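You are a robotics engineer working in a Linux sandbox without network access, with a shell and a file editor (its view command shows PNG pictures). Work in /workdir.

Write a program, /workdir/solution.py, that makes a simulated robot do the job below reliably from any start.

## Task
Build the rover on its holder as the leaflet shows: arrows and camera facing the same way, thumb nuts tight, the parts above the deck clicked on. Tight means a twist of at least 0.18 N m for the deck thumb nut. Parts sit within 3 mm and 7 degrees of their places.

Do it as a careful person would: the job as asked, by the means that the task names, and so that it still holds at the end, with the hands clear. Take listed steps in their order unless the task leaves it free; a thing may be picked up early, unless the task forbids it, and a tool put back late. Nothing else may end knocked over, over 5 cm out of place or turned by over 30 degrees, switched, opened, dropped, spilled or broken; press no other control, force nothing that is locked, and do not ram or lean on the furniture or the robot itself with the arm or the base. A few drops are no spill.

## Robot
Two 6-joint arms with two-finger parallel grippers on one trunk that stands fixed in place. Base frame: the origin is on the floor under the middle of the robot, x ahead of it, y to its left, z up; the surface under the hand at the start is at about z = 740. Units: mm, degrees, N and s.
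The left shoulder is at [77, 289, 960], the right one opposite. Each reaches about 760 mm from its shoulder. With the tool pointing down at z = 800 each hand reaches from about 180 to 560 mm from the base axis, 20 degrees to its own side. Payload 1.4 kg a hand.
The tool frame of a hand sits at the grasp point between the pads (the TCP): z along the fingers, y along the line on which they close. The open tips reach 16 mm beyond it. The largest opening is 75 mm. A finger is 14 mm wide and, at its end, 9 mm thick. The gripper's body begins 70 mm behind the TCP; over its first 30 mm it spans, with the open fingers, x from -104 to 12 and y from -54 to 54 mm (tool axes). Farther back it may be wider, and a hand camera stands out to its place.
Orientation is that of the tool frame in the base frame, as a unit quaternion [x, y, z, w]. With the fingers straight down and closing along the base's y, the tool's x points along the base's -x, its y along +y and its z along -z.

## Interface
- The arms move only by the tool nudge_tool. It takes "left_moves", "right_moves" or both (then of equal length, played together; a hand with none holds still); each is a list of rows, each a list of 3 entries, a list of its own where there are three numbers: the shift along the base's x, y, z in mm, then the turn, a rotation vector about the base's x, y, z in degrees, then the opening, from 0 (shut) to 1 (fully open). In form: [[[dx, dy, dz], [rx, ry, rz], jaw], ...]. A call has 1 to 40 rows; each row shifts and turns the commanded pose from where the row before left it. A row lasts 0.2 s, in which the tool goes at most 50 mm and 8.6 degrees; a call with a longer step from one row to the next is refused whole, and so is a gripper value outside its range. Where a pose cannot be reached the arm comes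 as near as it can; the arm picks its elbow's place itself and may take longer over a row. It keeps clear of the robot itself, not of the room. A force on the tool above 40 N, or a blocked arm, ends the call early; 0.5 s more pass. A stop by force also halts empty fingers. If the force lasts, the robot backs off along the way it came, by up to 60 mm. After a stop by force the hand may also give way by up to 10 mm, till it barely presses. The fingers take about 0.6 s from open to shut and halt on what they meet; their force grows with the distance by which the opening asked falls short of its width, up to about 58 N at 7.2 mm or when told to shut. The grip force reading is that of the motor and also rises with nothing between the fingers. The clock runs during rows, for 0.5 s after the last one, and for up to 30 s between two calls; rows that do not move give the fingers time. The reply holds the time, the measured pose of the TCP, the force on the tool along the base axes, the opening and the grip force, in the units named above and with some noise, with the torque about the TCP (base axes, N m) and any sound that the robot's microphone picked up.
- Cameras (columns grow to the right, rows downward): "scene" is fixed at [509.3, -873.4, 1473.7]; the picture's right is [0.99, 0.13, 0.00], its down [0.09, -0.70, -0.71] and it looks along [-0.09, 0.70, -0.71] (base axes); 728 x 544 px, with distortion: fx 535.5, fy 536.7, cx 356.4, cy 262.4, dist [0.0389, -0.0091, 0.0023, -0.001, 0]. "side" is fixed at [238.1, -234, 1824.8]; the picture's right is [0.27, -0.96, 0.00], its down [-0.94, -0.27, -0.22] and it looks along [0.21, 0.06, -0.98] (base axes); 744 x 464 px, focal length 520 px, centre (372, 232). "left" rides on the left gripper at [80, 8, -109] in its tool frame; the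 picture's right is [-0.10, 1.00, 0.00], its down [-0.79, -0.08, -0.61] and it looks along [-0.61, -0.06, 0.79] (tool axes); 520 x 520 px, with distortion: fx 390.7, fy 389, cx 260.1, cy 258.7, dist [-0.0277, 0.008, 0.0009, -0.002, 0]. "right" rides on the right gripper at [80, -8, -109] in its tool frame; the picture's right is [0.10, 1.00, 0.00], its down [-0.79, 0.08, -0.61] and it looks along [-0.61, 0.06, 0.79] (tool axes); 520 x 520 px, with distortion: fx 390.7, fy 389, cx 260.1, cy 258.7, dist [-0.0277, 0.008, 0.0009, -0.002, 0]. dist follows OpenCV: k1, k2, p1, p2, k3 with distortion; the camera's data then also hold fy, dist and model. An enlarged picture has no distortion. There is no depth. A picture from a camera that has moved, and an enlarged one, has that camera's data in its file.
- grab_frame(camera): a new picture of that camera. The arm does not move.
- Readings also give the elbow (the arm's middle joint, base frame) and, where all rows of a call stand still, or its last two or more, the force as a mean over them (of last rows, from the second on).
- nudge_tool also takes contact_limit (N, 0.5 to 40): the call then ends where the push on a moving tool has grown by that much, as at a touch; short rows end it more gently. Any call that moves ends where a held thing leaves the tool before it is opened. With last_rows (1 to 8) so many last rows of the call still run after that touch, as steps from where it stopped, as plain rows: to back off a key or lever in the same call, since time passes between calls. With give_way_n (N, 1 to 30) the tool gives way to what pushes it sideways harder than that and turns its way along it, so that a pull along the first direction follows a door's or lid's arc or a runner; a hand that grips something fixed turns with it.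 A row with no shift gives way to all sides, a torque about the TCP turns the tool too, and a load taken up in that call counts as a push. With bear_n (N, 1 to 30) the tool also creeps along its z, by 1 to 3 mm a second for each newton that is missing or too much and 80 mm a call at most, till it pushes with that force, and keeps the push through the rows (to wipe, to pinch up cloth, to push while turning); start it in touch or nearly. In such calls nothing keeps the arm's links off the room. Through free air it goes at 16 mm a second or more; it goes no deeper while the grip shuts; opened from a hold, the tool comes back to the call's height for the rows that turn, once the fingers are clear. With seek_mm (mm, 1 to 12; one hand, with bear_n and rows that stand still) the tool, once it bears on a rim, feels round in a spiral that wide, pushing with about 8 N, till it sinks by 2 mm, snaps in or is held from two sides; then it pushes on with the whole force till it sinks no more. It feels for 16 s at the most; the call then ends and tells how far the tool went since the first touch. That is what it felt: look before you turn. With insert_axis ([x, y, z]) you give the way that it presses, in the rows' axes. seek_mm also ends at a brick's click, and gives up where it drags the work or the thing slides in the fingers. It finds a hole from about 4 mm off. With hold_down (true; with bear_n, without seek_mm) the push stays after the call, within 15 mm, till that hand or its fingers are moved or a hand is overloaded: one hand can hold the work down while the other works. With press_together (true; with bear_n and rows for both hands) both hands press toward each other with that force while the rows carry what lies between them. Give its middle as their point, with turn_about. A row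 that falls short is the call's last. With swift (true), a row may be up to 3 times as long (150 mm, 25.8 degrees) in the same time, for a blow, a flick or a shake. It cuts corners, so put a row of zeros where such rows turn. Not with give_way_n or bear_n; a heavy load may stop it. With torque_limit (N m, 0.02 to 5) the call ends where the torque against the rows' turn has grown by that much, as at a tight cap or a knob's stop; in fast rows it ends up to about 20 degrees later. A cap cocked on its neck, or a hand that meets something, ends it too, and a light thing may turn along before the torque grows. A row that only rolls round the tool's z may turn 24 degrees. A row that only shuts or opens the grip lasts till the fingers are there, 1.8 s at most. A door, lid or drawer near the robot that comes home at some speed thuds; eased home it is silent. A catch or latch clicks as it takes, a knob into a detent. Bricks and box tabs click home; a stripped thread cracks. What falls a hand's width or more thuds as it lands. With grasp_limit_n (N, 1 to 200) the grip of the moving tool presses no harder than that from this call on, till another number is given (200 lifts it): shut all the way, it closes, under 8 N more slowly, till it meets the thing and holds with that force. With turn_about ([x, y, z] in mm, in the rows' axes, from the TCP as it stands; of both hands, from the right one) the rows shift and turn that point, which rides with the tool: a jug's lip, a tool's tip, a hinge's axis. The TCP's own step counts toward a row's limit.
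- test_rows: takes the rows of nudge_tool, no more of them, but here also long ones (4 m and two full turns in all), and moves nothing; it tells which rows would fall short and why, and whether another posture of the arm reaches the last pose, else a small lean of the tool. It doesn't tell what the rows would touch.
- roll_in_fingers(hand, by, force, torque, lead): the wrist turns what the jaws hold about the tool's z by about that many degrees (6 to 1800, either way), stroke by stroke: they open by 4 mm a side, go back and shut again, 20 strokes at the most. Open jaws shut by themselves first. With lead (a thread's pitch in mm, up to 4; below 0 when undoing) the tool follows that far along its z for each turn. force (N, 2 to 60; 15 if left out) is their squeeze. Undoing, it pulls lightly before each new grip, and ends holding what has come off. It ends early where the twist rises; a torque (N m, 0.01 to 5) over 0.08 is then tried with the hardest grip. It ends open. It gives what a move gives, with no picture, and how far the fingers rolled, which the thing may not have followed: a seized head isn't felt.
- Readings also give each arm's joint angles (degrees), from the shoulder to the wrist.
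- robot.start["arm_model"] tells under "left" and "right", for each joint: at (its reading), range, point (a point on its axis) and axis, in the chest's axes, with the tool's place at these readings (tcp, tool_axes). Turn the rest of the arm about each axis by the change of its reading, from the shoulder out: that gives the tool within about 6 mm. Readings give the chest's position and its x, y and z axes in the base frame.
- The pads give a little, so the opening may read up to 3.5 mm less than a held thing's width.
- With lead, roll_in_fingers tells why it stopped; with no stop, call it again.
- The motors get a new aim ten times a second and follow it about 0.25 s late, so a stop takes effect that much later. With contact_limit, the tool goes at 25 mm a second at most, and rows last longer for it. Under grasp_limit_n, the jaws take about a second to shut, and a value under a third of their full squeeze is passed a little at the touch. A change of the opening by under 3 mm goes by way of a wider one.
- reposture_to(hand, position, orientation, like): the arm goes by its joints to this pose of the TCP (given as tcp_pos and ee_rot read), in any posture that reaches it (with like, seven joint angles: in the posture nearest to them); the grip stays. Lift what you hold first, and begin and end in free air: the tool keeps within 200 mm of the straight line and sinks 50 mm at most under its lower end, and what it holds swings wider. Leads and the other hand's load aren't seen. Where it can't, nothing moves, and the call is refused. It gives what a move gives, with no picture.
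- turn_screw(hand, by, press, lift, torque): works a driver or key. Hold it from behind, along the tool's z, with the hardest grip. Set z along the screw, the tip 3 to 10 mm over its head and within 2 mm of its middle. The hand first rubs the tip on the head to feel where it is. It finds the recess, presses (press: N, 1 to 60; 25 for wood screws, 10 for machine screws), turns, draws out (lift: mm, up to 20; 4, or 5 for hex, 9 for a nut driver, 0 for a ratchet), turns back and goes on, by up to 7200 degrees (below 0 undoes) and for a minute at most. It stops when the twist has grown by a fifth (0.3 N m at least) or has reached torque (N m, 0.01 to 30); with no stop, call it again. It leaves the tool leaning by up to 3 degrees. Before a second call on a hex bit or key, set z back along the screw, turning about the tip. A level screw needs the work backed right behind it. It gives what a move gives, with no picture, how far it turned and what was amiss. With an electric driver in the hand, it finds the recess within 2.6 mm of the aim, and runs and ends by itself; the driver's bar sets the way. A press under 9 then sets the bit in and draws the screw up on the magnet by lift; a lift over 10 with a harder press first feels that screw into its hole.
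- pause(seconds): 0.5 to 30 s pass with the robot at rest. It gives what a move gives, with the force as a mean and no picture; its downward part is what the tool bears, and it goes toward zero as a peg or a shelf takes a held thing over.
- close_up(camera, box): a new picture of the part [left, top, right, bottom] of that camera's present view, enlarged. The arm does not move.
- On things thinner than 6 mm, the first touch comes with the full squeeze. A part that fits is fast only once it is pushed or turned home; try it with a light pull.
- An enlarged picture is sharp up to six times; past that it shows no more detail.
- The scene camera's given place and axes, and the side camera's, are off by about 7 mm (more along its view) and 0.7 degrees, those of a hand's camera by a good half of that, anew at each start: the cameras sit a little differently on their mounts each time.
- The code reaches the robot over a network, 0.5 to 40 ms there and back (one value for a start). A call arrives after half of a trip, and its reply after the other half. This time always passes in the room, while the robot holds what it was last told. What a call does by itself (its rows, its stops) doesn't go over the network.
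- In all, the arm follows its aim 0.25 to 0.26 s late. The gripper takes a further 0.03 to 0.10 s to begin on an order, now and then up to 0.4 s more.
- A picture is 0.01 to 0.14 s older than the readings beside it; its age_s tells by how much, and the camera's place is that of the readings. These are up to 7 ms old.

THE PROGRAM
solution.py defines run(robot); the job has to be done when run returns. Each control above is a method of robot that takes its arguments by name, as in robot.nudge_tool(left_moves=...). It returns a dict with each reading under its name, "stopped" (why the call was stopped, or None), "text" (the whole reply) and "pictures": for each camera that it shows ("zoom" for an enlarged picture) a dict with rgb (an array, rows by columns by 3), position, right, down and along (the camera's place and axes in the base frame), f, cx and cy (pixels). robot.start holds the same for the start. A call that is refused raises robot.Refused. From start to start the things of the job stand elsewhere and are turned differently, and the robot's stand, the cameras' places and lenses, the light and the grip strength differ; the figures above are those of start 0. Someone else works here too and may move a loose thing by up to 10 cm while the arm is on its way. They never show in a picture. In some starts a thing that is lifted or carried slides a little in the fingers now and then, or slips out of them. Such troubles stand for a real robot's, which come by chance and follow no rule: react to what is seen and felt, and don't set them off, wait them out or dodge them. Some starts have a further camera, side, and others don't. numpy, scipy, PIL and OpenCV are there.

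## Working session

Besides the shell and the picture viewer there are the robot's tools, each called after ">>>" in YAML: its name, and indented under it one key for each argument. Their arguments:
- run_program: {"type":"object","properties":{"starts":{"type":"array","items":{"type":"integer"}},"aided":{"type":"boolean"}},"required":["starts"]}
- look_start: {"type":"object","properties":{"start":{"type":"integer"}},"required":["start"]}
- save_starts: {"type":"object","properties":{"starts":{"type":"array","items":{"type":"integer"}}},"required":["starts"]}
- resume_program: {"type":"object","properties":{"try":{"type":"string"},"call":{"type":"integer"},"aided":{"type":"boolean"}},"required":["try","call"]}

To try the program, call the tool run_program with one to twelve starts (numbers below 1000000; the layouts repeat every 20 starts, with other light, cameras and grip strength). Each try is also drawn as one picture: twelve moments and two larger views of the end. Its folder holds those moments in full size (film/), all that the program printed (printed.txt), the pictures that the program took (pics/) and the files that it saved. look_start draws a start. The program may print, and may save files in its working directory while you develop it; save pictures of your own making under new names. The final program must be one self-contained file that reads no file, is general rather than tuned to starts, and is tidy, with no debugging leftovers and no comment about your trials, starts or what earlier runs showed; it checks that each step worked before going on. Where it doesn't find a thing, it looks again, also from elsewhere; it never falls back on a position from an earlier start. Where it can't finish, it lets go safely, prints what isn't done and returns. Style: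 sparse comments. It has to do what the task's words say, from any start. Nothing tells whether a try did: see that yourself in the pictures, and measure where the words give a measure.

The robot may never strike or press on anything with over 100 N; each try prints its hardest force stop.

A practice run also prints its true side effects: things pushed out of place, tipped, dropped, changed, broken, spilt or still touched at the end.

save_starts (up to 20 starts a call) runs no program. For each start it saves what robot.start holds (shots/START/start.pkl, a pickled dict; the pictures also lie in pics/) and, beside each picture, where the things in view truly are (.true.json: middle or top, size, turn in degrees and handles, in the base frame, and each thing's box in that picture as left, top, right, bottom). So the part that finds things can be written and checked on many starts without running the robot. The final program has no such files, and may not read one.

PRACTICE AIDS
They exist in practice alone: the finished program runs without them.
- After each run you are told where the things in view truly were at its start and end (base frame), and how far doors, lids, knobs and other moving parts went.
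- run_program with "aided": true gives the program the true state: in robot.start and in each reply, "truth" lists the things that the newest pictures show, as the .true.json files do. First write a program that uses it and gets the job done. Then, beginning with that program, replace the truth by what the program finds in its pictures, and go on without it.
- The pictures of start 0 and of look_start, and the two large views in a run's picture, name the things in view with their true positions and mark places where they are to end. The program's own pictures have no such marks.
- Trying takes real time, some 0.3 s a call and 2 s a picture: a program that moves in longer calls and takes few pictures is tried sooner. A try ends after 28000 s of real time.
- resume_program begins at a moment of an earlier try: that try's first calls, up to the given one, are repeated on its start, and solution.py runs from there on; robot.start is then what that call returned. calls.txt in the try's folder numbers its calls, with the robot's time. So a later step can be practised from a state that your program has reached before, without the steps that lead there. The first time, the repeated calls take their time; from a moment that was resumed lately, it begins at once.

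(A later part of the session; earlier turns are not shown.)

```bash
cd /workdir; cat src/10_base.py src/20_shape.py src/25_parts.py src/30_fit.py
```

```text
"""Builds the rover: finds the parts by fitting their shapes to camera pictures, then fits them in the leaflet's order."""
import copy
import functools
import itertools

import cv2
import numpy as np
from scipy.ndimage import distance_transform_edt
from scipy.optimize import least_squares
from scipy.spatial import ConvexHull, cKDTree
from scipy.spatial.transform import Rotation

TABLE = 740.0
UP = np.array([0.0, 0.0, 1.0])
DEG = np.pi / 180


# ---------------------------------------------------------------- poses

def spin(axis, degrees):
    """Rotation matrices about a coordinate axis, for one angle or an array of them."""
    a = np.asarray(degrees, float) * DEG
    i, j = (axis + 1) % 3, (axis + 2) % 3
    R = np.zeros(a.shape + (3, 3))
    R[..., axis, axis] = 1
    R[..., i, i] = R[..., j, j] = np.cos(a)
    R[..., j, i] = np.sin(a)
    R[..., i, j] = -np.sin(a)
    return R


def pose(p=(0, 0, 0), R=np.eye(3)):
    p, R = np.asarray(p, float), np.asarray(R, float)
    T = np.zeros(np.broadcast_shapes(p.shape[:-1], R.shape[:-2]) + (4, 4))
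    T[..., :3, :3], T[..., :3, 3], T[..., 3, 3] = R, p, 1
    return T


def flat(x, y, z, yaw=0.0):
    return pose((x, y, z), spin(2, yaw))


def inv(T):
    R = np.swapaxes(T[..., :3, :3], -1, -2)
    return pose(-(R @ T[..., :3, 3:])[..., 0], R)


def apply(T, X):
    return np.asarray(X, float) @ np.swapaxes(T[..., :3, :3], -1, -2) + (T[:3, 3] if T.ndim == 2 else T[..., None, :3, 3])


def shifted(T, d):
    T = T.copy()
    T[..., :3, 3] += d
    return T


def twist_pose(v):
    """Pose from a shift in mm and a rotation vector in degrees."""
    v = np.asarray(v, float)
    return pose(v[..., :3], Rotation.from_rotvec(v[..., 3:] * DEG).as_matrix())


def pose_twist(T):
    return np.concatenate([T[..., :3, 3], Rotation.from_matrix(T[..., :3, :3]).as_rotvec() / DEG], -1)


def yaw_of(T):
    return np.arctan2(T[1, 0] - T[0, 1], T[0, 0] + T[1, 1]) / DEG


def angle(a, b):
    return np.arccos(np.clip(np.sum(unit(a) * unit(b), -1), -1, 1)) / DEG


def norm(v):
    return np.linalg.norm(v, axis=-1)


def unit(v):
    v = np.asarray(v, float)
    return v / np.maximum(norm(v), 1e-9)[..., None]


def wrap(a, period=360.0):
    return (a + period / 2) % period - period / 2


# ---------------------------------------------------------------- shapes

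COLOURS = ['wood', 'black', 'grey', 'white', 'steel', 'green', 'blue', 'red', 'yellow', 'beech', 'any']


class Solid:
    """A convex piece of one colour. Its edges are 'all' used, only the 'outline', that of its 'walls', or 'none'."""

    def __init__(self, points, colour, edges='all'):
        hull = ConvexHull(np.asarray(points, float))
        self.points, self.colour, self.kind = hull.points[hull.vertices], colour, edges
        self.planes = np.unique(hull.equations.round(5), axis=0)
        self.faces = np.concatenate([hull.points[hull.simplices], hull.equations[:, None, :3]], 1)
        face, side = np.nonzero(hull.neighbors > np.arange(len(hull.simplices))[:, None])
        a, b = hull.equations[face, :3], hull.equations[hull.neighbors[face, side], :3]
        ends = [hull.points[hull.simplices[face, (side + k) % 3]] for k in (1, 2)]
        bend = angle(a, b)
        level = np.maximum(np.abs(a[:, 2]), np.abs(b[:, 2])) > 0.9999
        keep = (bend > 0.3) & (edges != 'none') & ~(level & (edges == 'walls'))
        self.edges = np.stack(ends + [a, b], 1)[keep]
        self.sharp = (bend[keep] > 40) & (edges == 'all')

    def moved(self, T):
        return Solid(apply(T, self.points), self.colour, self.kind)


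class Mark:
    """A closed line on a flat face: the rim of a hole or of a printed patch."""

    def __init__(self, points, colour, normal=UP):
        self.points, self.colour, self.normal = np.asarray(points, float), colour, np.asarray(normal, float)
        n = np.tile(self.normal, (len(self.points), 1))
        self.edges = np.stack([self.points, np.roll(self.points, -1, 0), n, n], 1)
        self.sharp = np.ones(len(n), bool)

    def moved(self, T):
        return Mark(apply(T, self.points), self.colour, T[:3, :3] @ self.normal)


def ring(r, z, at=(0, 0), n=32):
    a = np.arange(n) * 2 * np.pi / n
    r = r / np.sqrt(np.cos(np.pi / n))
    return np.c_[at[0] + r * np.cos(a), at[1] + r * np.sin(a), np.full(n, float(z))]


def square(hx, hy, z, at=(0, 0)):
    return np.array([[at[0] + i * hx, at[1] + j * hy, z] for i, j in ((1, 1), (-1, 1), (-1, -1), (1, -1))], float)


def lathe(profile, colour, at=(0, 0), edges='all', n=32):
    return Solid(np.vstack([ring(r, z, at, n) for r, z in profile]), colour, edges)


def block(hx, hy, z0, z1, colour, at=(0, 0), round_=0.0, edges='all'):
    corners = np.vstack([square(hx - round_, hy - round_, z, at) for z in (z0 + round_, z1 - round_)])
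    if round_:
        signs = np.sign(corners - corners.mean(0))
        steps = unit([s for s in itertools.product((0, 1), repeat=3) if any(s)])
        corners = (corners[:, None] + 1.04 * round_ * signs[:, None] * steps).reshape(-1, 3)
        corners = np.clip(corners, [at[0] - hx, at[1] - hy, z0], [at[0] + hx, at[1] + hy, z1])
    return Solid(corners, colour, 'outline' if round_ and edges == 'all' else edges)


class Shape:
    """Solids and marks that move as one body."""

    def __init__(self, pieces):
        self.pieces = pieces
        self.solids = [p for p in pieces if isinstance(p, Solid)]
        self.edges = np.concatenate([p.edges for p in pieces])
        self.sharp = np.concatenate([p.sharp for p in pieces])
        owner = np.concatenate([np.full(len(p.edges), i) for i, p in enumerate(pieces)])
        self.middles = np.array([p.points.mean(0) for p in pieces])[owner]
        self.colours = np.array([COLOURS.index(p.colour) for p in pieces])[owner]
        self.points = np.vstack([s.points for s in self.solids])
        self.centre = (self.points.min(0) + self.points.max(0)) / 2
        self.radius = norm(self.points - self.centre).max()
        self.balls = np.array([[*s.points.mean(0), norm(s.points - s.points.mean(0)).max()] for s in self.solids])

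    @functools.lru_cache(maxsize=None)
    def skin(self, spacing):
        """Points spread over the surface, with their normals and colours."""
        faces = np.concatenate([s.faces for s in self.solids])
        colours = np.concatenate([np.full(len(s.faces), COLOURS.index(s.colour)) for s in self.solids])
        sides = faces[:, 1:3] - faces[:, :1]
        area = np.cumsum(norm(np.cross(sides[:, 0], sides[:, 1]))) / 2
        k = np.searchsorted(area, np.arange(0, area[-1], spacing ** 2))
        u = np.arange(len(k))[:, None] * [0.7548777, 0.5698403] % 1
        u = np.where(u.sum(1, keepdims=True) > 1, 1 - u, u)
        X, normals, colours = faces[k, 0] + np.einsum('ij,ijk->ik', u, sides[k]), faces[k, 3], colours[k]
        for mark in self.pieces:
            if isinstance(mark, Mark):
                sense = np.cross(mark.edges[:, 1] - mark.points, X[:, None] - mark.points) @ mark.normal
                on = (np.abs((X - mark.points[0]) @ mark.normal) < 0.2) & (np.abs(np.sign(sense).sum(1)) == len(mark.points))
                colours[on] = COLOURS.index(mark.colour)
        bare = self.gap(X + 0.3 * normals) > 0
        return X[bare], normals[bare], colours[bare]

    @functools.lru_cache(maxsize=None)
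    def cloud(self, spacing):
        """Corners and surface points, for keeping clear of."""
        X, normals, _ = self.skin(spacing)
        X = np.vstack([self.points, X[normals[:, 2] > -0.9] if self.radius > 80 else X])
        return X[np.unique(np.floor(X / (0.6 * spacing)), axis=0, return_index=True)[1]]

    def hides(self, eye, X, grow=-0.15):
        """Which of the points X lie behind or inside the body, seen from eye."""
        rays, to = X - eye, self.balls[:, :3] - eye
        near = np.sum(to * to, 1)[:, None] - (to @ unit(rays).T) ** 2 < (self.balls[:, 3:] + max(grow, 0)) ** 2
        out = np.zeros(len(X), bool)
        for k in np.nonzero(near.any(1))[0]:
            planes, which = self.solids[k].planes, np.nonzero(near[k] & ~out)[0]
            room = grow - planes[:, :3] @ eye - planes[:, 3]
            rate = (planes[:, :3] / (room[:, None] + 1e-9)) @ rays[which].T
            enter = rate[room < 0].min(0, initial=np.inf)
            out[which] = (enter > 1) & (enter > rate[room >= 0].max(0, initial=0))
        return out

    def gap(self, X):
        """Roughly how far the points X are from the body; below zero inside it."""
        return np.min([(X @ s.planes[:, :3].T + s.planes[:, 3]).max(-1) for s in self.solids], 0)


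class Field:
    """The distance to a shape, looked up on a grid; it levels off at the margin."""

    def __init__(self, shape, cell, margin):
        self.low, self.cell = shape.points.min(0) - margin, cell
        axes = [np.arange(low, high + margin, cell) for low, high in zip(self.low, shape.points.max(0))]
        outside = np.array([shape.gap(layer) > cell / 4 for layer in np.stack(np.meshgrid(*axes, indexing='ij'), -1)])
        self.values = np.minimum(cell * distance_transform_edt(outside), margin - cell).astype(np.float32)

    def __call__(self, X):
        index = (X * np.float32(1 / self.cell) + np.float32(0.5 - self.low / self.cell)).astype(np.int32)
        return self.values.take(np.ravel_multi_index(np.moveaxis(index, -1, 0), self.values.shape, mode='clip'))


# ---------------------------------------------------------------- the kit

X_AXIS, Y_AXIS = np.eye(3)[:2]
Z_TO_Y = pose(R=spin(0, -90))
PLATE = 4.0
CHASSIS_TOP = TABLE + 30
STUDS = [spin(2, way)[:, 0] * 87 for way in (270, 30, 150)]
STUD_TOP = 53.3
DECK_TOP = 44.0
PINS = [(i * 22, 52 + j * 14) for i in (-1, 1) for j in (-1, 1)]


def plate(colour, arrow, thickness):
    """The six-sided plate of chassis and deck, its top at z = 0, its arrow pointing along -y."""
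    rim = []
    for k in range(6):
        sides = spin(2, [90 + 60 * k, 150 + 60 * k])[:, :2, 0]
        corner = np.linalg.solve(sides, np.roll([95, 103], k) - 6.2)
        rim += list(corner + 6.2 * spin(2, np.linspace(90, 150, 4) + 60 * k)[:, :2, 0])
    return [Solid([[x, y, z] for x, y in rim for z in (0, -thickness)], colour),
            Mark([[-11, -arrow, 0.1], [11, -arrow, 0.1], [0, -arrow - 20, 0.1]], 'yellow')]


def pocket(T, hx, hy, height):
    walls = []
    for k, (a, b) in enumerate([(hx, hy), (hy, hx)] * 2):
        section = ((b, 0), (b + 2.65, 0), (b + 2.65, height), (b + 1.4, height), (b, height - 2.1))
        wall = Solid([[x, y, z] for x in (-a - 2.65, a + 2.65) for y, z in section], 'blue')
        walls.append(wall.moved(T @ flat(0, 0, 0, 90 * k)))
    return walls


def peg(half, z0, z1, colour, at=(0, 0)):
    return Solid(np.vstack([square(half, half, z0, at), square(half, half, z1 - 2.4, at),
                            square(half - 1.2, half - 1.2, z1, at)]), colour)


def drive_pieces():
    def axle(y):
        return pose((-11, y, 12.45)) @ Z_TO_Y

    roller = lathe([(2.9, -8.5), (4.5, -3), (4.5, 3), (2.9, 8.5)], 'black', edges='outline', n=10)
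    roller = roller.moved(pose((23.15, 0, 0), spin(0, 90)))
    spoke = block(4.7, 2.7, -2.9, 2.9, 'white', (20.7, 0), edges='outline')
    pieces = [block(22.4, 17.4, 0, 24.7, 'black', round_=1.5),
              lathe([(3.7, 17.4), (3.7, 27.8)], 'yellow', edges='walls', n=12).moved(axle(0)),
              lathe([(18.45, 27.8), (18.45, 46.9)], 'white', n=24).moved(axle(0))]
    for k in range(12):
        row = axle(32.9 if k % 2 else 42.9) @ flat(0, 0, 0, 30 * k)
        pieces += [roller.moved(row), spoke.moved(row @ flat(0, 0, 0, 30))]
    return pieces


def finger(side, gap):
    levels = ((15.4, -7.3, 2.75, 0.2, 2.5), (-11.2, -28.4, 7.6, 0.7, 4), (-58.5, -78, 27.1, 5.3, 10))
    cuts = [[[x, side * (gap / 2 + y), z] for x, y in ((6.8, 0), (6.8, front), (back, inner), (back, outer))]
            for z, back, front, inner, outer in levels]
    return [Solid(cuts[k] + cuts[k + 1], 'black', 'walls') for k in (0, 1)]


@functools.lru_cache(maxsize=None)
def hand_shape(gap):
    """What a hand's camera sees of that hand."""
    return Shape(finger(-1, gap) + finger(1, gap) + [block(58, max(54, gap / 2 + 27), -100, -55, 'black', (-46, 0), edges='none')])


FINGER = Shape(finger(1, 0) + [block(7, 4.5, -20, 16, 'black', (0, 4.5))])
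BODY = Shape([block(58, 54, -100, -58, 'black', (-46, 0)), lathe([(38, -100), (38, -205)], 'black', (-44, 0), n=8),
              block(45, 14, -116, -100, 'black', (30, 0)),
              block(13, 25, -26, 1, 'black').moved(pose((80, 0, -109), spin(1, -37.6)))])


class Kind:
    """A sort of thing: its shape, the ways down in which it can rest, and the turns that leave it the same or alike."""

    def __init__(self, name, pieces, downs=(-UP,), period=360, alike=0, two_ended=False):
        self.name, self.shape, self.period, self.alike = name, Shape(pieces), period, alike
        self.colour = pieces[0].colour
        self.downs = unit(downs)
        self.twins = pose(R=spin(2, np.arange(0, 360, period or 15)))
        if two_ended:
            self.twins = np.vstack([self.twins, self.twins @ pose(2 * self.shape.centre, spin(0, 180))])

    def resting(self, down, x=0.0, y=0.0, yaw=0.0):
        """Its pose with its middle over a place on the table."""
        lean = np.cross(down, -UP)
        axis = unit(lean) if norm(lean) > 1e-6 else X_AXIS
        R = spin(2, yaw) @ Rotation.from_rotvec(axis * angle(down, -UP) * DEG).as_matrix()
        middle = R @ self.shape.centre
        return pose((x - middle[0], y - middle[1], TABLE - (self.shape.points @ R[2]).min()), R)


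CHASSIS = Kind('chassis', plate('blue', 48, 5) + pocket(flat(0, -3.9, 0), 34, 17, 8) +
               [wall for k in range(3) for wall in pocket(flat(0, 0, 0, 120 * k) @ flat(0, 72.2, 0), 23.2, 18.3, 7.6)] +
               [lathe([(3, 0), (3, STUD_TOP - 3), (2.2, STUD_TOP)], 'steel', at[:2], n=16) for at in STUDS] +
               [Mark(ring(3.5, 0, (x, 30)), 'any') for x in (-52.5, 52.5)], alike=60)
DECK = Kind('deck', plate('white', 40, PLATE) + [Mark(ring(3.5, 0, at[:2]), 'any') for at in STUDS] +
            [peg(8, 0, 23, 'white', (0, -2)), peg(4.5, 0, 10, 'white', (50, -22))] +
            [lathe([(3.55, 0), (3.55, 4)], 'yellow', at, n=16) for at in PINS] +
            [lathe([(1.6, 4), (1.6, 9.5), (0.9, 11)], 'yellow', at, n=12) for at in PINS], alike=60)
BATTERY = Kind('battery', [block(32.7, 15.85, 0, 24, 'green', round_=2.4), Mark(square(25.1, 11.1, 24.05), 'white')],
               (-UP, UP, Y_AXIS, -Y_AXIS, X_AXIS, -X_AXIS), 180)
DRIVE = Kind('wheel drive', drive_pieces(),
             ((0, -0.33, -0.94), (0, -0.33, 0.94), -Y_AXIS, Y_AXIS, (-0.94, -0.33, 0), (0.99, 0.1, 0)))
SPACER = Kind('spacer', [lathe([(8, 0), (8, 40)], 'yellow'), Mark(ring(3.55, 40), 'any'), Mark(ring(3.55, 0), 'any', -UP)],
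              (-UP, X_AXIS), 0, two_ended=True)
NUT = Kind('thumb nut', [lathe([(13.75, 2), (13.75, 14.4)], 'black', edges='outline'),
                         lathe([(8, 0), (8, 2)], 'black', edges='none', n=12),
< truncated lines 334-348 >
...(115, 20, 0, 20, 'wood')], period=180)
KIT = {BATTERY: 1, DRIVE: 3, SPACER: 3, NUT: 3, BUTTON: 1, BOARD: 1, MAST: 1, CAMERA: 1}
WEIGHTS = {BATTERY: 1.0, DRIVE: 0.9, DECK: 1.2, MAST: 0.4, CAMERA: 0.3}

# Where each part can be pinched: the point, the axis along which the fingers close, the width, and a cost.
PINCHES = {
    BATTERY: [((0, 0, 18), Y_AXIS, 31.7, 0), ((0, 0, 12), Y_AXIS, 31.7, 0.1), ((0, 0, 18), X_AXIS, 65.4, 1.5),
              ((0, 0, 12), UP, 24, 0.2)],
    DRIVE: [((0, 7, 17.5), X_AXIS, 44.8, 0), ((0, -3, 17.5), X_AXIS, 44.8, 0.3), ((-11, 14.8, 17.5), Y_AXIS, 64.5, 0.7),
            ((-11, 37.9, 14), X_AXIS, 55, 1.0), ((4, 5, 12.35), UP, 24.7, 0.2)],
    SPACER: [((0, 0, 29), Y_AXIS, 16, 0), ((0, 0, 20), Y_AXIS, 16, 0.15), ((0, 0, 35), Y_AXIS, 16, 0.5)],
    DECK: [((0, -2, 11.5), X_AXIS, 16, 0), ((0, -2, 11.5), Y_AXIS, 16, 0)],
    NUT: [((0, 0, 10.5), Y_AXIS, 27.5, 0)],
    BUTTON: [((0, 0, 11), Y_AXIS, 30.5, 0), ((0, 0, 16), Y_AXIS, 30.5, 0.4), ((0, 0, 25), Y_AXIS, 31, 1.2)],
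    BOARD: [((0, 0, 12.5), Y_AXIS, 20, 0), ((0, 0, 15), Y_AXIS, 20, 0.3), ((0, 0, 14), X_AXIS, 19.4, 0.4)],
    MAST: [((0, 0, 66), Y_AXIS, 16, 0), ((0, 0, 50), Y_AXIS, 16, 0.1), ((0, 0, 20), Y_AXIS, 34, 0.3)],
    CAMERA: [((0, 2.4, 30), X_AXIS, 34, 0), ((0, -1.5, 31.6), Y_AXIS, 23.9, 0.5)],
}


# ---------------------------------------------------------------- fitting shapes to pictures

def ramp(x, low, high):
    return np.clip((x - low) / (high - low), 0, 1)


def hues(rgb):
    """Red against green, green against blue, and brightness, all as logarithms."""
    t = np.log(cv2.GaussianBlur(rgb.astype(np.float32), (0, 0), 0.8) + 8)
    return np.stack([t[..., 0] - t[..., 1], t[..., 1] - t[..., 2], t[..., 1]], -1)


def wood_hue(pictures):
    """The table's hues as one camera shows them."""
    h = np.vstack([hues(p['rgb'])[::4, ::4].reshape(-1, 3) for p in pictures])
    h = h[(h[:, 0] > 0.03) & (h[:, 0] < 0.3) & (h[:, 1] > 0.15) & (h[:, 1] < 0.5) & (h[:, 2] > 4.6)]
    return np.median(h, 0) if len(h) > 200 else np.array([0.13, 0.28, 5.2])


class View:
    """An undistorted picture, the camera's pose, its wood hues, and the (shape, pose) pairs that hide things in it."""

    def __init__(self, picture, T, wood, blockers=()):
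        self.rgb, self.T, self.wood, self.blockers = picture['rgb'], T, wood, list(blockers)
        self.f = np.array([picture['f'], picture.get('fy', picture['f'])], float)
        self.c = np.array([picture['cx'], picture['cy']]) - 0.5
        self.size = np.array(self.rgb.shape[1::-1])
        self.cache = {}

    def project(self, X):
        C = apply(inv(self.T), X)
        return C[..., :2] / np.maximum(C[..., 2:], 1.0) * self.f + self.c

    def rays(self, uv):
        d = (np.asarray(uv, float) - self.c) / self.f
        return np.concatenate([d, np.ones(d.shape[:-1] + (1,))], -1) @ self.T[:3, :3].T

    def at_height(self, uv, z):
        d = self.rays(uv)
        return self.T[:3, 3] + d * ((z - self.T[2, 3]) / np.minimum(d[..., 2:], -1e-3))

    def scale(self, X):
        return self.f[0] / max(apply(inv(self.T), X)[2], 1.0)

    def inside(self, uv, margin=0):
        return np.all((uv >= margin) & (uv <= self.size - 1 - margin), -1)

    def hidden(self, X, blockers=(), grow=1.0):
        out = np.zeros(len(X), bool)
        for shape, T in self.blockers + list(blockers):
            back = inv(T)
            out |= shape.hides(apply(back, self.T[:3, 3]), apply(back, X), grow)
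        return out

    def cover(self, items, grow=0):
        """The pixels that the (shape, pose) pairs take up."""
        mask = np.zeros(self.rgb.shape[:2], np.uint8)
        for shape, T in items:
            for solid in shape.solids:
                X = apply(T, solid.points)
                X = X[apply(inv(self.T), X)[:, 2] > 5]
                if len(X) > 2:
                    corners = self.project(X).clip(-9999, 9999).round().astype(np.int32)
                    cv2.fillConvexPoly(mask, cv2.convexHull(corners), 1)
        return cv2.dilate(mask, np.ones((2 * grow + 1,) * 2, np.uint8)) > 0

    def shares(self):
        """How far each pixel could be each of the colours, from 0 to 1."""
        if 'shares' not in self.cache:
            a, b, light = np.moveaxis(hues(self.rgb) - self.wood.astype(np.float32), -1, 0)
            woody = (np.abs(a) < 0.07) & (np.abs(b) < 0.06) & (light > -0.6)
            light = light - (np.percentile(light[woody], 65) - 0.04 if woody.mean() > 0.08 else 0)
            green, blue, red = ramp(-a, 0.2, 0.32) * ramp(b, -0.25, -0.1), ramp(-b, 0.42, 0.55), ramp(a, 0.25, 0.45)
            yellow = ramp(b - 2 * a.clip(max=0), 0.15, 0.25) * ramp(b, -0.08, 0) * ramp(a, -0.25, -0.18) * (1 - red)
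            plain = np.clip(1 - green - blue - red - yellow, 0, 1)
            dark, pale = ramp(-light, 0.6, 0.9), ramp(-b, 0.07, 0.15)
            wood = plain * (1 - pale) * (1 - dark)
            self.cache['shares'] = np.array([
                wood, plain * np.maximum(dark, pale * ramp(-light, 0.15, 0.45)),
                plain * pale * ramp(light, -1.2, -0.9) * ramp(-light, -0.2, 0.05), plain * pale * ramp(light, -1.05, -0.65),
                plain - wood, green, blue, red, yellow, wood * ramp(b + a, 0.1, 0.16), np.ones_like(a)], np.float32)
        return self.cache['shares']

    def tones(self, blur):
        """The picture in a space where steps of hue count more than steps of shade."""
        if blur not in self.cache:
            t = np.log(cv2.GaussianBlur(self.rgb.astype(np.float32), (0, 0), blur) + 40)
            self.cache[blur] = t @ np.array([[0.4, 1.1, -0.8], [0.4, -1.1, -0.8], [0.2, 0, 1.6]], np.float32)
        return self.cache[blur]

    def contrast(self, blur):
        """Edge strength from 0 to 1 in eight directions, widened by about blur pixels."""
        if ('edges', blur) not in self.cache:
            fine = max(0.8, blur / 3)
            t = self.tones(fine)
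            gx, gy = (cv2.Sobel(t, cv2.CV_32F, *d, scale=fine / 3) for d in ((1, 0), (0, 1)))
            xx, xy, yy = (cv2.transform(product, np.ones((1, 3))) for product in (gx * gx, gx * gy, gy * gy))
            maps = []
            for c, s in spin(2, np.arange(8) * 22.5)[:, :2, 0].tolist():
                along = xx * (c * c) + xy * (2 * c * s) + yy * (s * s)
                share = along / (xx + yy + 1e-6)
                m = along / (along + 0.02) * share * share * share
                m = cv2.dilate(m, cv2.getStructuringElement(cv2.MORPH_ELLIPSE, (int(blur) | 1,) * 2))
                maps.append(cv2.GaussianBlur(m, (0, 0), blur / 2))
            self.cache['edges', blur] = np.array(maps)
        return self.cache['edges', blur]


def look_up(image, uv):
    maps = uv.reshape(-1, 2).astype(np.float32)
    pad = -len(maps) % 256
    maps = np.vstack([maps, np.zeros((pad, 2), np.float32)]).reshape(-1, 256, 2)
    out = cv2.remap(image, maps, None, cv2.INTER_LINEAR, borderMode=cv2.BORDER_REPLICATE)
    return out.reshape((-1,) + image.shape[2:])[:uv.size // 2].reshape(uv.shape[:-1] + image.shape[2:])


def pick_pixels(view, maps, which, uv):
    u, v = (np.clip(uv[..., i].round().astype(int), 0, view.size[i] - 1) for i in (0, 1))
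    return maps[which, v, u]


def edge_points(view, shape, T, count=300, blockers=(), margin=3):
    """Points on the visible edges: place in the shape, pixel, outward normal in the picture, colour."""
    eye = apply(inv(T), view.T[:3, 3])
    E = shape.edges
    front = np.einsum('ij,ikj->ik', eye - E[:, 0], E[:, 2:]) > 0
    use = np.nonzero((front[:, 0] != front[:, 1]) | (front.all(1) & shape.sharp))[0]
    ends = view.project(apply(T, E[use, :2].reshape(-1, 3))).reshape(-1, 2, 2)
    lengths = norm(np.diff(ends.clip(-100, view.size + 100), axis=1)[:, 0]) + 1e-6
    total = np.cumsum(lengths)
    s = np.arange(0.5, total[-1], max(2.0, total[-1] / (2 * count))) if len(use) else np.zeros(0)
    k = np.searchsorted(total, s)
    X = E[use[k], 1] + (E[use[k], 0] - E[use[k], 1]) * ((total[k] - s) / lengths[k])[:, None]
    uv = view.project(apply(T, X))
    keep = np.nonzero(view.inside(uv, margin))[0]
    keep = keep[~view.hidden(apply(T, X[keep]), blockers)]
    keep = keep[~shape.hides(eye, X[keep])]
    k, X, uv = k[keep], X[keep], uv[keep]
    normal = unit((ends[k, 1] - ends[k, 0])[:, ::-1] * [1, -1])
    outward = np.sum(normal * (uv - view.project(apply(T, shape.middles[use[k]]))), 1)
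    return X, uv, normal * np.where(outward < 0, -1, 1)[:, None], shape.colours[use[k]]


def face_points(view, shape, T, fineness=10):
    """Points on the faces turned to the camera: place in the world, colour, and the area in mm2 that each shows."""
    spacing = shape.radius / fineness
    X, normals, colours = shape.skin(spacing)
    eye = apply(inv(T), view.T[:3, 3])
    facing = np.sum(normals * unit(eye - X), 1)
    keep = np.nonzero((facing > 0.05) & (colours != COLOURS.index('any')))[0]
    keep = keep[~shape.hides(eye, X[keep])]
    return apply(T, X[keep]), colours[keep], facing[keep] * spacing ** 2


def find_edges(view, uv, normal, colours, reach):
    """The offset along each normal to the likeliest edge within reach, and how clear that edge is."""
    step = max(0.5, reach / 12)
    blur = 0.8 if step < 1.2 else 1.6
    s = np.arange(-int((reach + 2) / step), int((reach + 2) / step) + 1) * step
    line = uv[:, None] + s[:, None] * normal[:, None]
    side = normal[:, None, ::-1] * [1, -1]
    tones = view.tones(blur)
    g = norm(sum(look_up(tones, line + k * side + normal[:, None] * blur) -
                 look_up(tones, line + k * side - normal[:, None] * blur) for k in (-2, 0, 2)) / 3)
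    peak = np.zeros_like(g, bool)
    peak[:, 1:-1] = (g[:, 1:-1] >= g[:, :-2]) & (g[:, 1:-1] > g[:, 2:])
    within = pick_pixels(view, view.shares(), colours[:, None], line - 2 * normal[:, None])
    clear = g * g / (g * g + 0.012) * peak * view.inside(line, 1) * (0.3 + 0.7 * within)
    best = np.argmax(clear * np.sqrt(g) * np.exp(-(s / reach) ** 2), 1).clip(1, len(s) - 2)
    a, b, c = (g[np.arange(len(g)), best + k] for k in (-1, 0, 1))
    fine = np.clip((a - c) / np.minimum(2 * (a - 2 * b + c), -1e-6), -0.5, 0.5)
    return s[best] + fine * step, clear[np.arange(len(g)), best]


def pixel_slopes(view, T, X, normal):
    """How the points move along their normals as the pose twists (in its own axes)."""
    M = inv(view.T) @ T
    C = apply(M, X)
    n = normal * view.f
    d = (np.c_[n, -np.sum(n * C[:, :2], 1) / C[:, 2]] / C[:, 2:]) @ M[:3, :3]
    return np.c_[d, np.cross(X, d) * DEG]


def information(T, shift, turn, axes=np.eye(3), about=(0, 0, 0)):
    """Prior on a twist of T, from the spreads of its shift (of the point about) and its turn along the given axes."""
    R = axes.T @ T[:3, :3]
    A = np.block([[R, R @ np.cross(np.asarray(about, float), np.eye(3)) * DEG], [np.zeros((3, 3)), R]])
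    A = A / np.r_[np.broadcast_to(shift, 3), np.broadcast_to(turn, 3)][:, None]
    return A.T @ A


class Fit:
    """A fitted pose, the picture's information on it, and the shares of its edges found, colours matched, faces seen."""

    def __init__(self, view, shape, T, blockers=(), info=np.zeros((6, 6)), found=0.0):
        self.T, self.info, self.found = T, info, found
        X, colours, area = face_points(view, shape, T)
        uv = view.project(X)
        shown = area * (view.inside(uv) & ~view.hidden(X, blockers))
        self.area = shown.sum()
        self.seen = self.area / max(area.sum(), 1)
        self.match = shown @ pick_pixels(view, view.shares(), colours, uv) / max(self.area, 1)
        self.wooden = shown @ pick_pixels(view, view.shares(), 0, uv) / max(self.area, 1)
        self.score = self.found * self.match


def refine(view, shape, T, prior, centre=None, blockers=(), reaches=(8, 5, 4, 3, 2.5), count=300):
    """Pull the shape's edges onto those in the view; prior is the information on a twist away from centre."""
    centre = T if centre is None else centre
    for reach in reaches:
        X, uv, normal, colours = edge_points(view, shape, T, count, blockers)
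        if len(X) < 8:
            return Fit(view, shape, T, blockers)
        offset, clear = find_edges(view, uv, normal, colours, reach)
        J = pixel_slopes(view, T, X, normal)
        away, step = pose_twist(inv(centre) @ T), np.zeros(6)
        for width in np.array([1, 0.6, 0.4, 0.3]) * reach + 0.3:
            w = clear * min(1, 40 / len(X)) / (1 + ((offset - J @ step) / width) ** 2) ** 2 / (0.4 + 0.08 * reach) ** 2
            info = J.T @ (J * w[:, None])
            step = np.linalg.solve(info + prior, J.T @ (w * offset) - prior @ away)
        T = T @ twist_pose(step)
    near = np.abs(offset - J @ step) < np.clip(0.4 * view.scale(T[:3, 3]), 1.0, 2.0)
    return Fit(view, shape, T, blockers, info, np.mean(np.minimum(2 * clear, 1) * near))


def slide(view, shape, poses, span, taken=(), level=True):
    """Shift each pose by up to span mm to where colours and edges suit best; gives the poses, the best first."""
    scale = view.scale(apply(poses[0], shape.centre))
    step = int(np.clip(max(span * scale / 16, shape.radius * scale / 50), 1, 8))
    n = max(1, int(span * scale / step))
    g = np.arange(-n, n + 1) * step
    blank = view.cover(view.blockers + list(taken))[::step, ::step]

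    def windows(maps, unknown):
        maps = np.pad(np.where(blank, np.float32(unknown), maps[:, ::step, ::step]),
                      [(0, 0)] + [(2 * n + 1, 2 * n + 1)] * 2, constant_values=unknown)
        return np.lib.stride_tricks.sliding_window_view(maps, (2 * n + 1,) * 2, (1, 2))

    def gather(maps, which, uv, weights):
        u, v = np.clip(np.round(uv / step).astype(int) + n + 1, 0, np.array(maps.shape[2:0:-1]) - 1).T
        return np.einsum('i,ijk->jk', (weights / weights.sum()).astype(np.float32), maps[which, v, u])

    shares, edges = windows(view.shares(), 0.45), windows(view.contrast(min(2 * step, 8)), 0.1)
    bare = View(dict(rgb=view.rgb, f=view.f[0], fy=view.f[1], cx=view.c[0] + 0.5, cy=view.c[1] + 0.5), view.T, view.wood)
    results = []
    for T in poses:
        X, colours, area = face_points(view, shape, T, 7)
        _, uv, normal, _ = edge_points(bare, shape, T, 100, margin=-span * scale)
        if len(uv) < 8 or not len(X):
            continue
        which = np.round(np.arctan2(normal[:, 1], normal[:, 0]) * 8 / np.pi).astype(int) % 8
        score = gather(edges, which, uv, np.ones(len(uv))) + gather(shares, colours, view.project(X), area)
        score *= 1 - 0.03 * (g[:, None] ** 2 + g ** 2) / (span * scale) ** 2
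        j, i = np.unravel_index(np.argmax(score), score.shape)
        middle = apply(T, shape.centre)
        across = view.T[:3, :3] @ [g[i], g[j], 0] / view.scale(middle)
        moved = view.at_height(view.project(middle + across), middle[2]) - middle if level else across
        results.append((score[j, i], shifted(T, moved)))
    return [T for _, T in sorted(results, key=lambda r: -r[0])] or list(poses)
```

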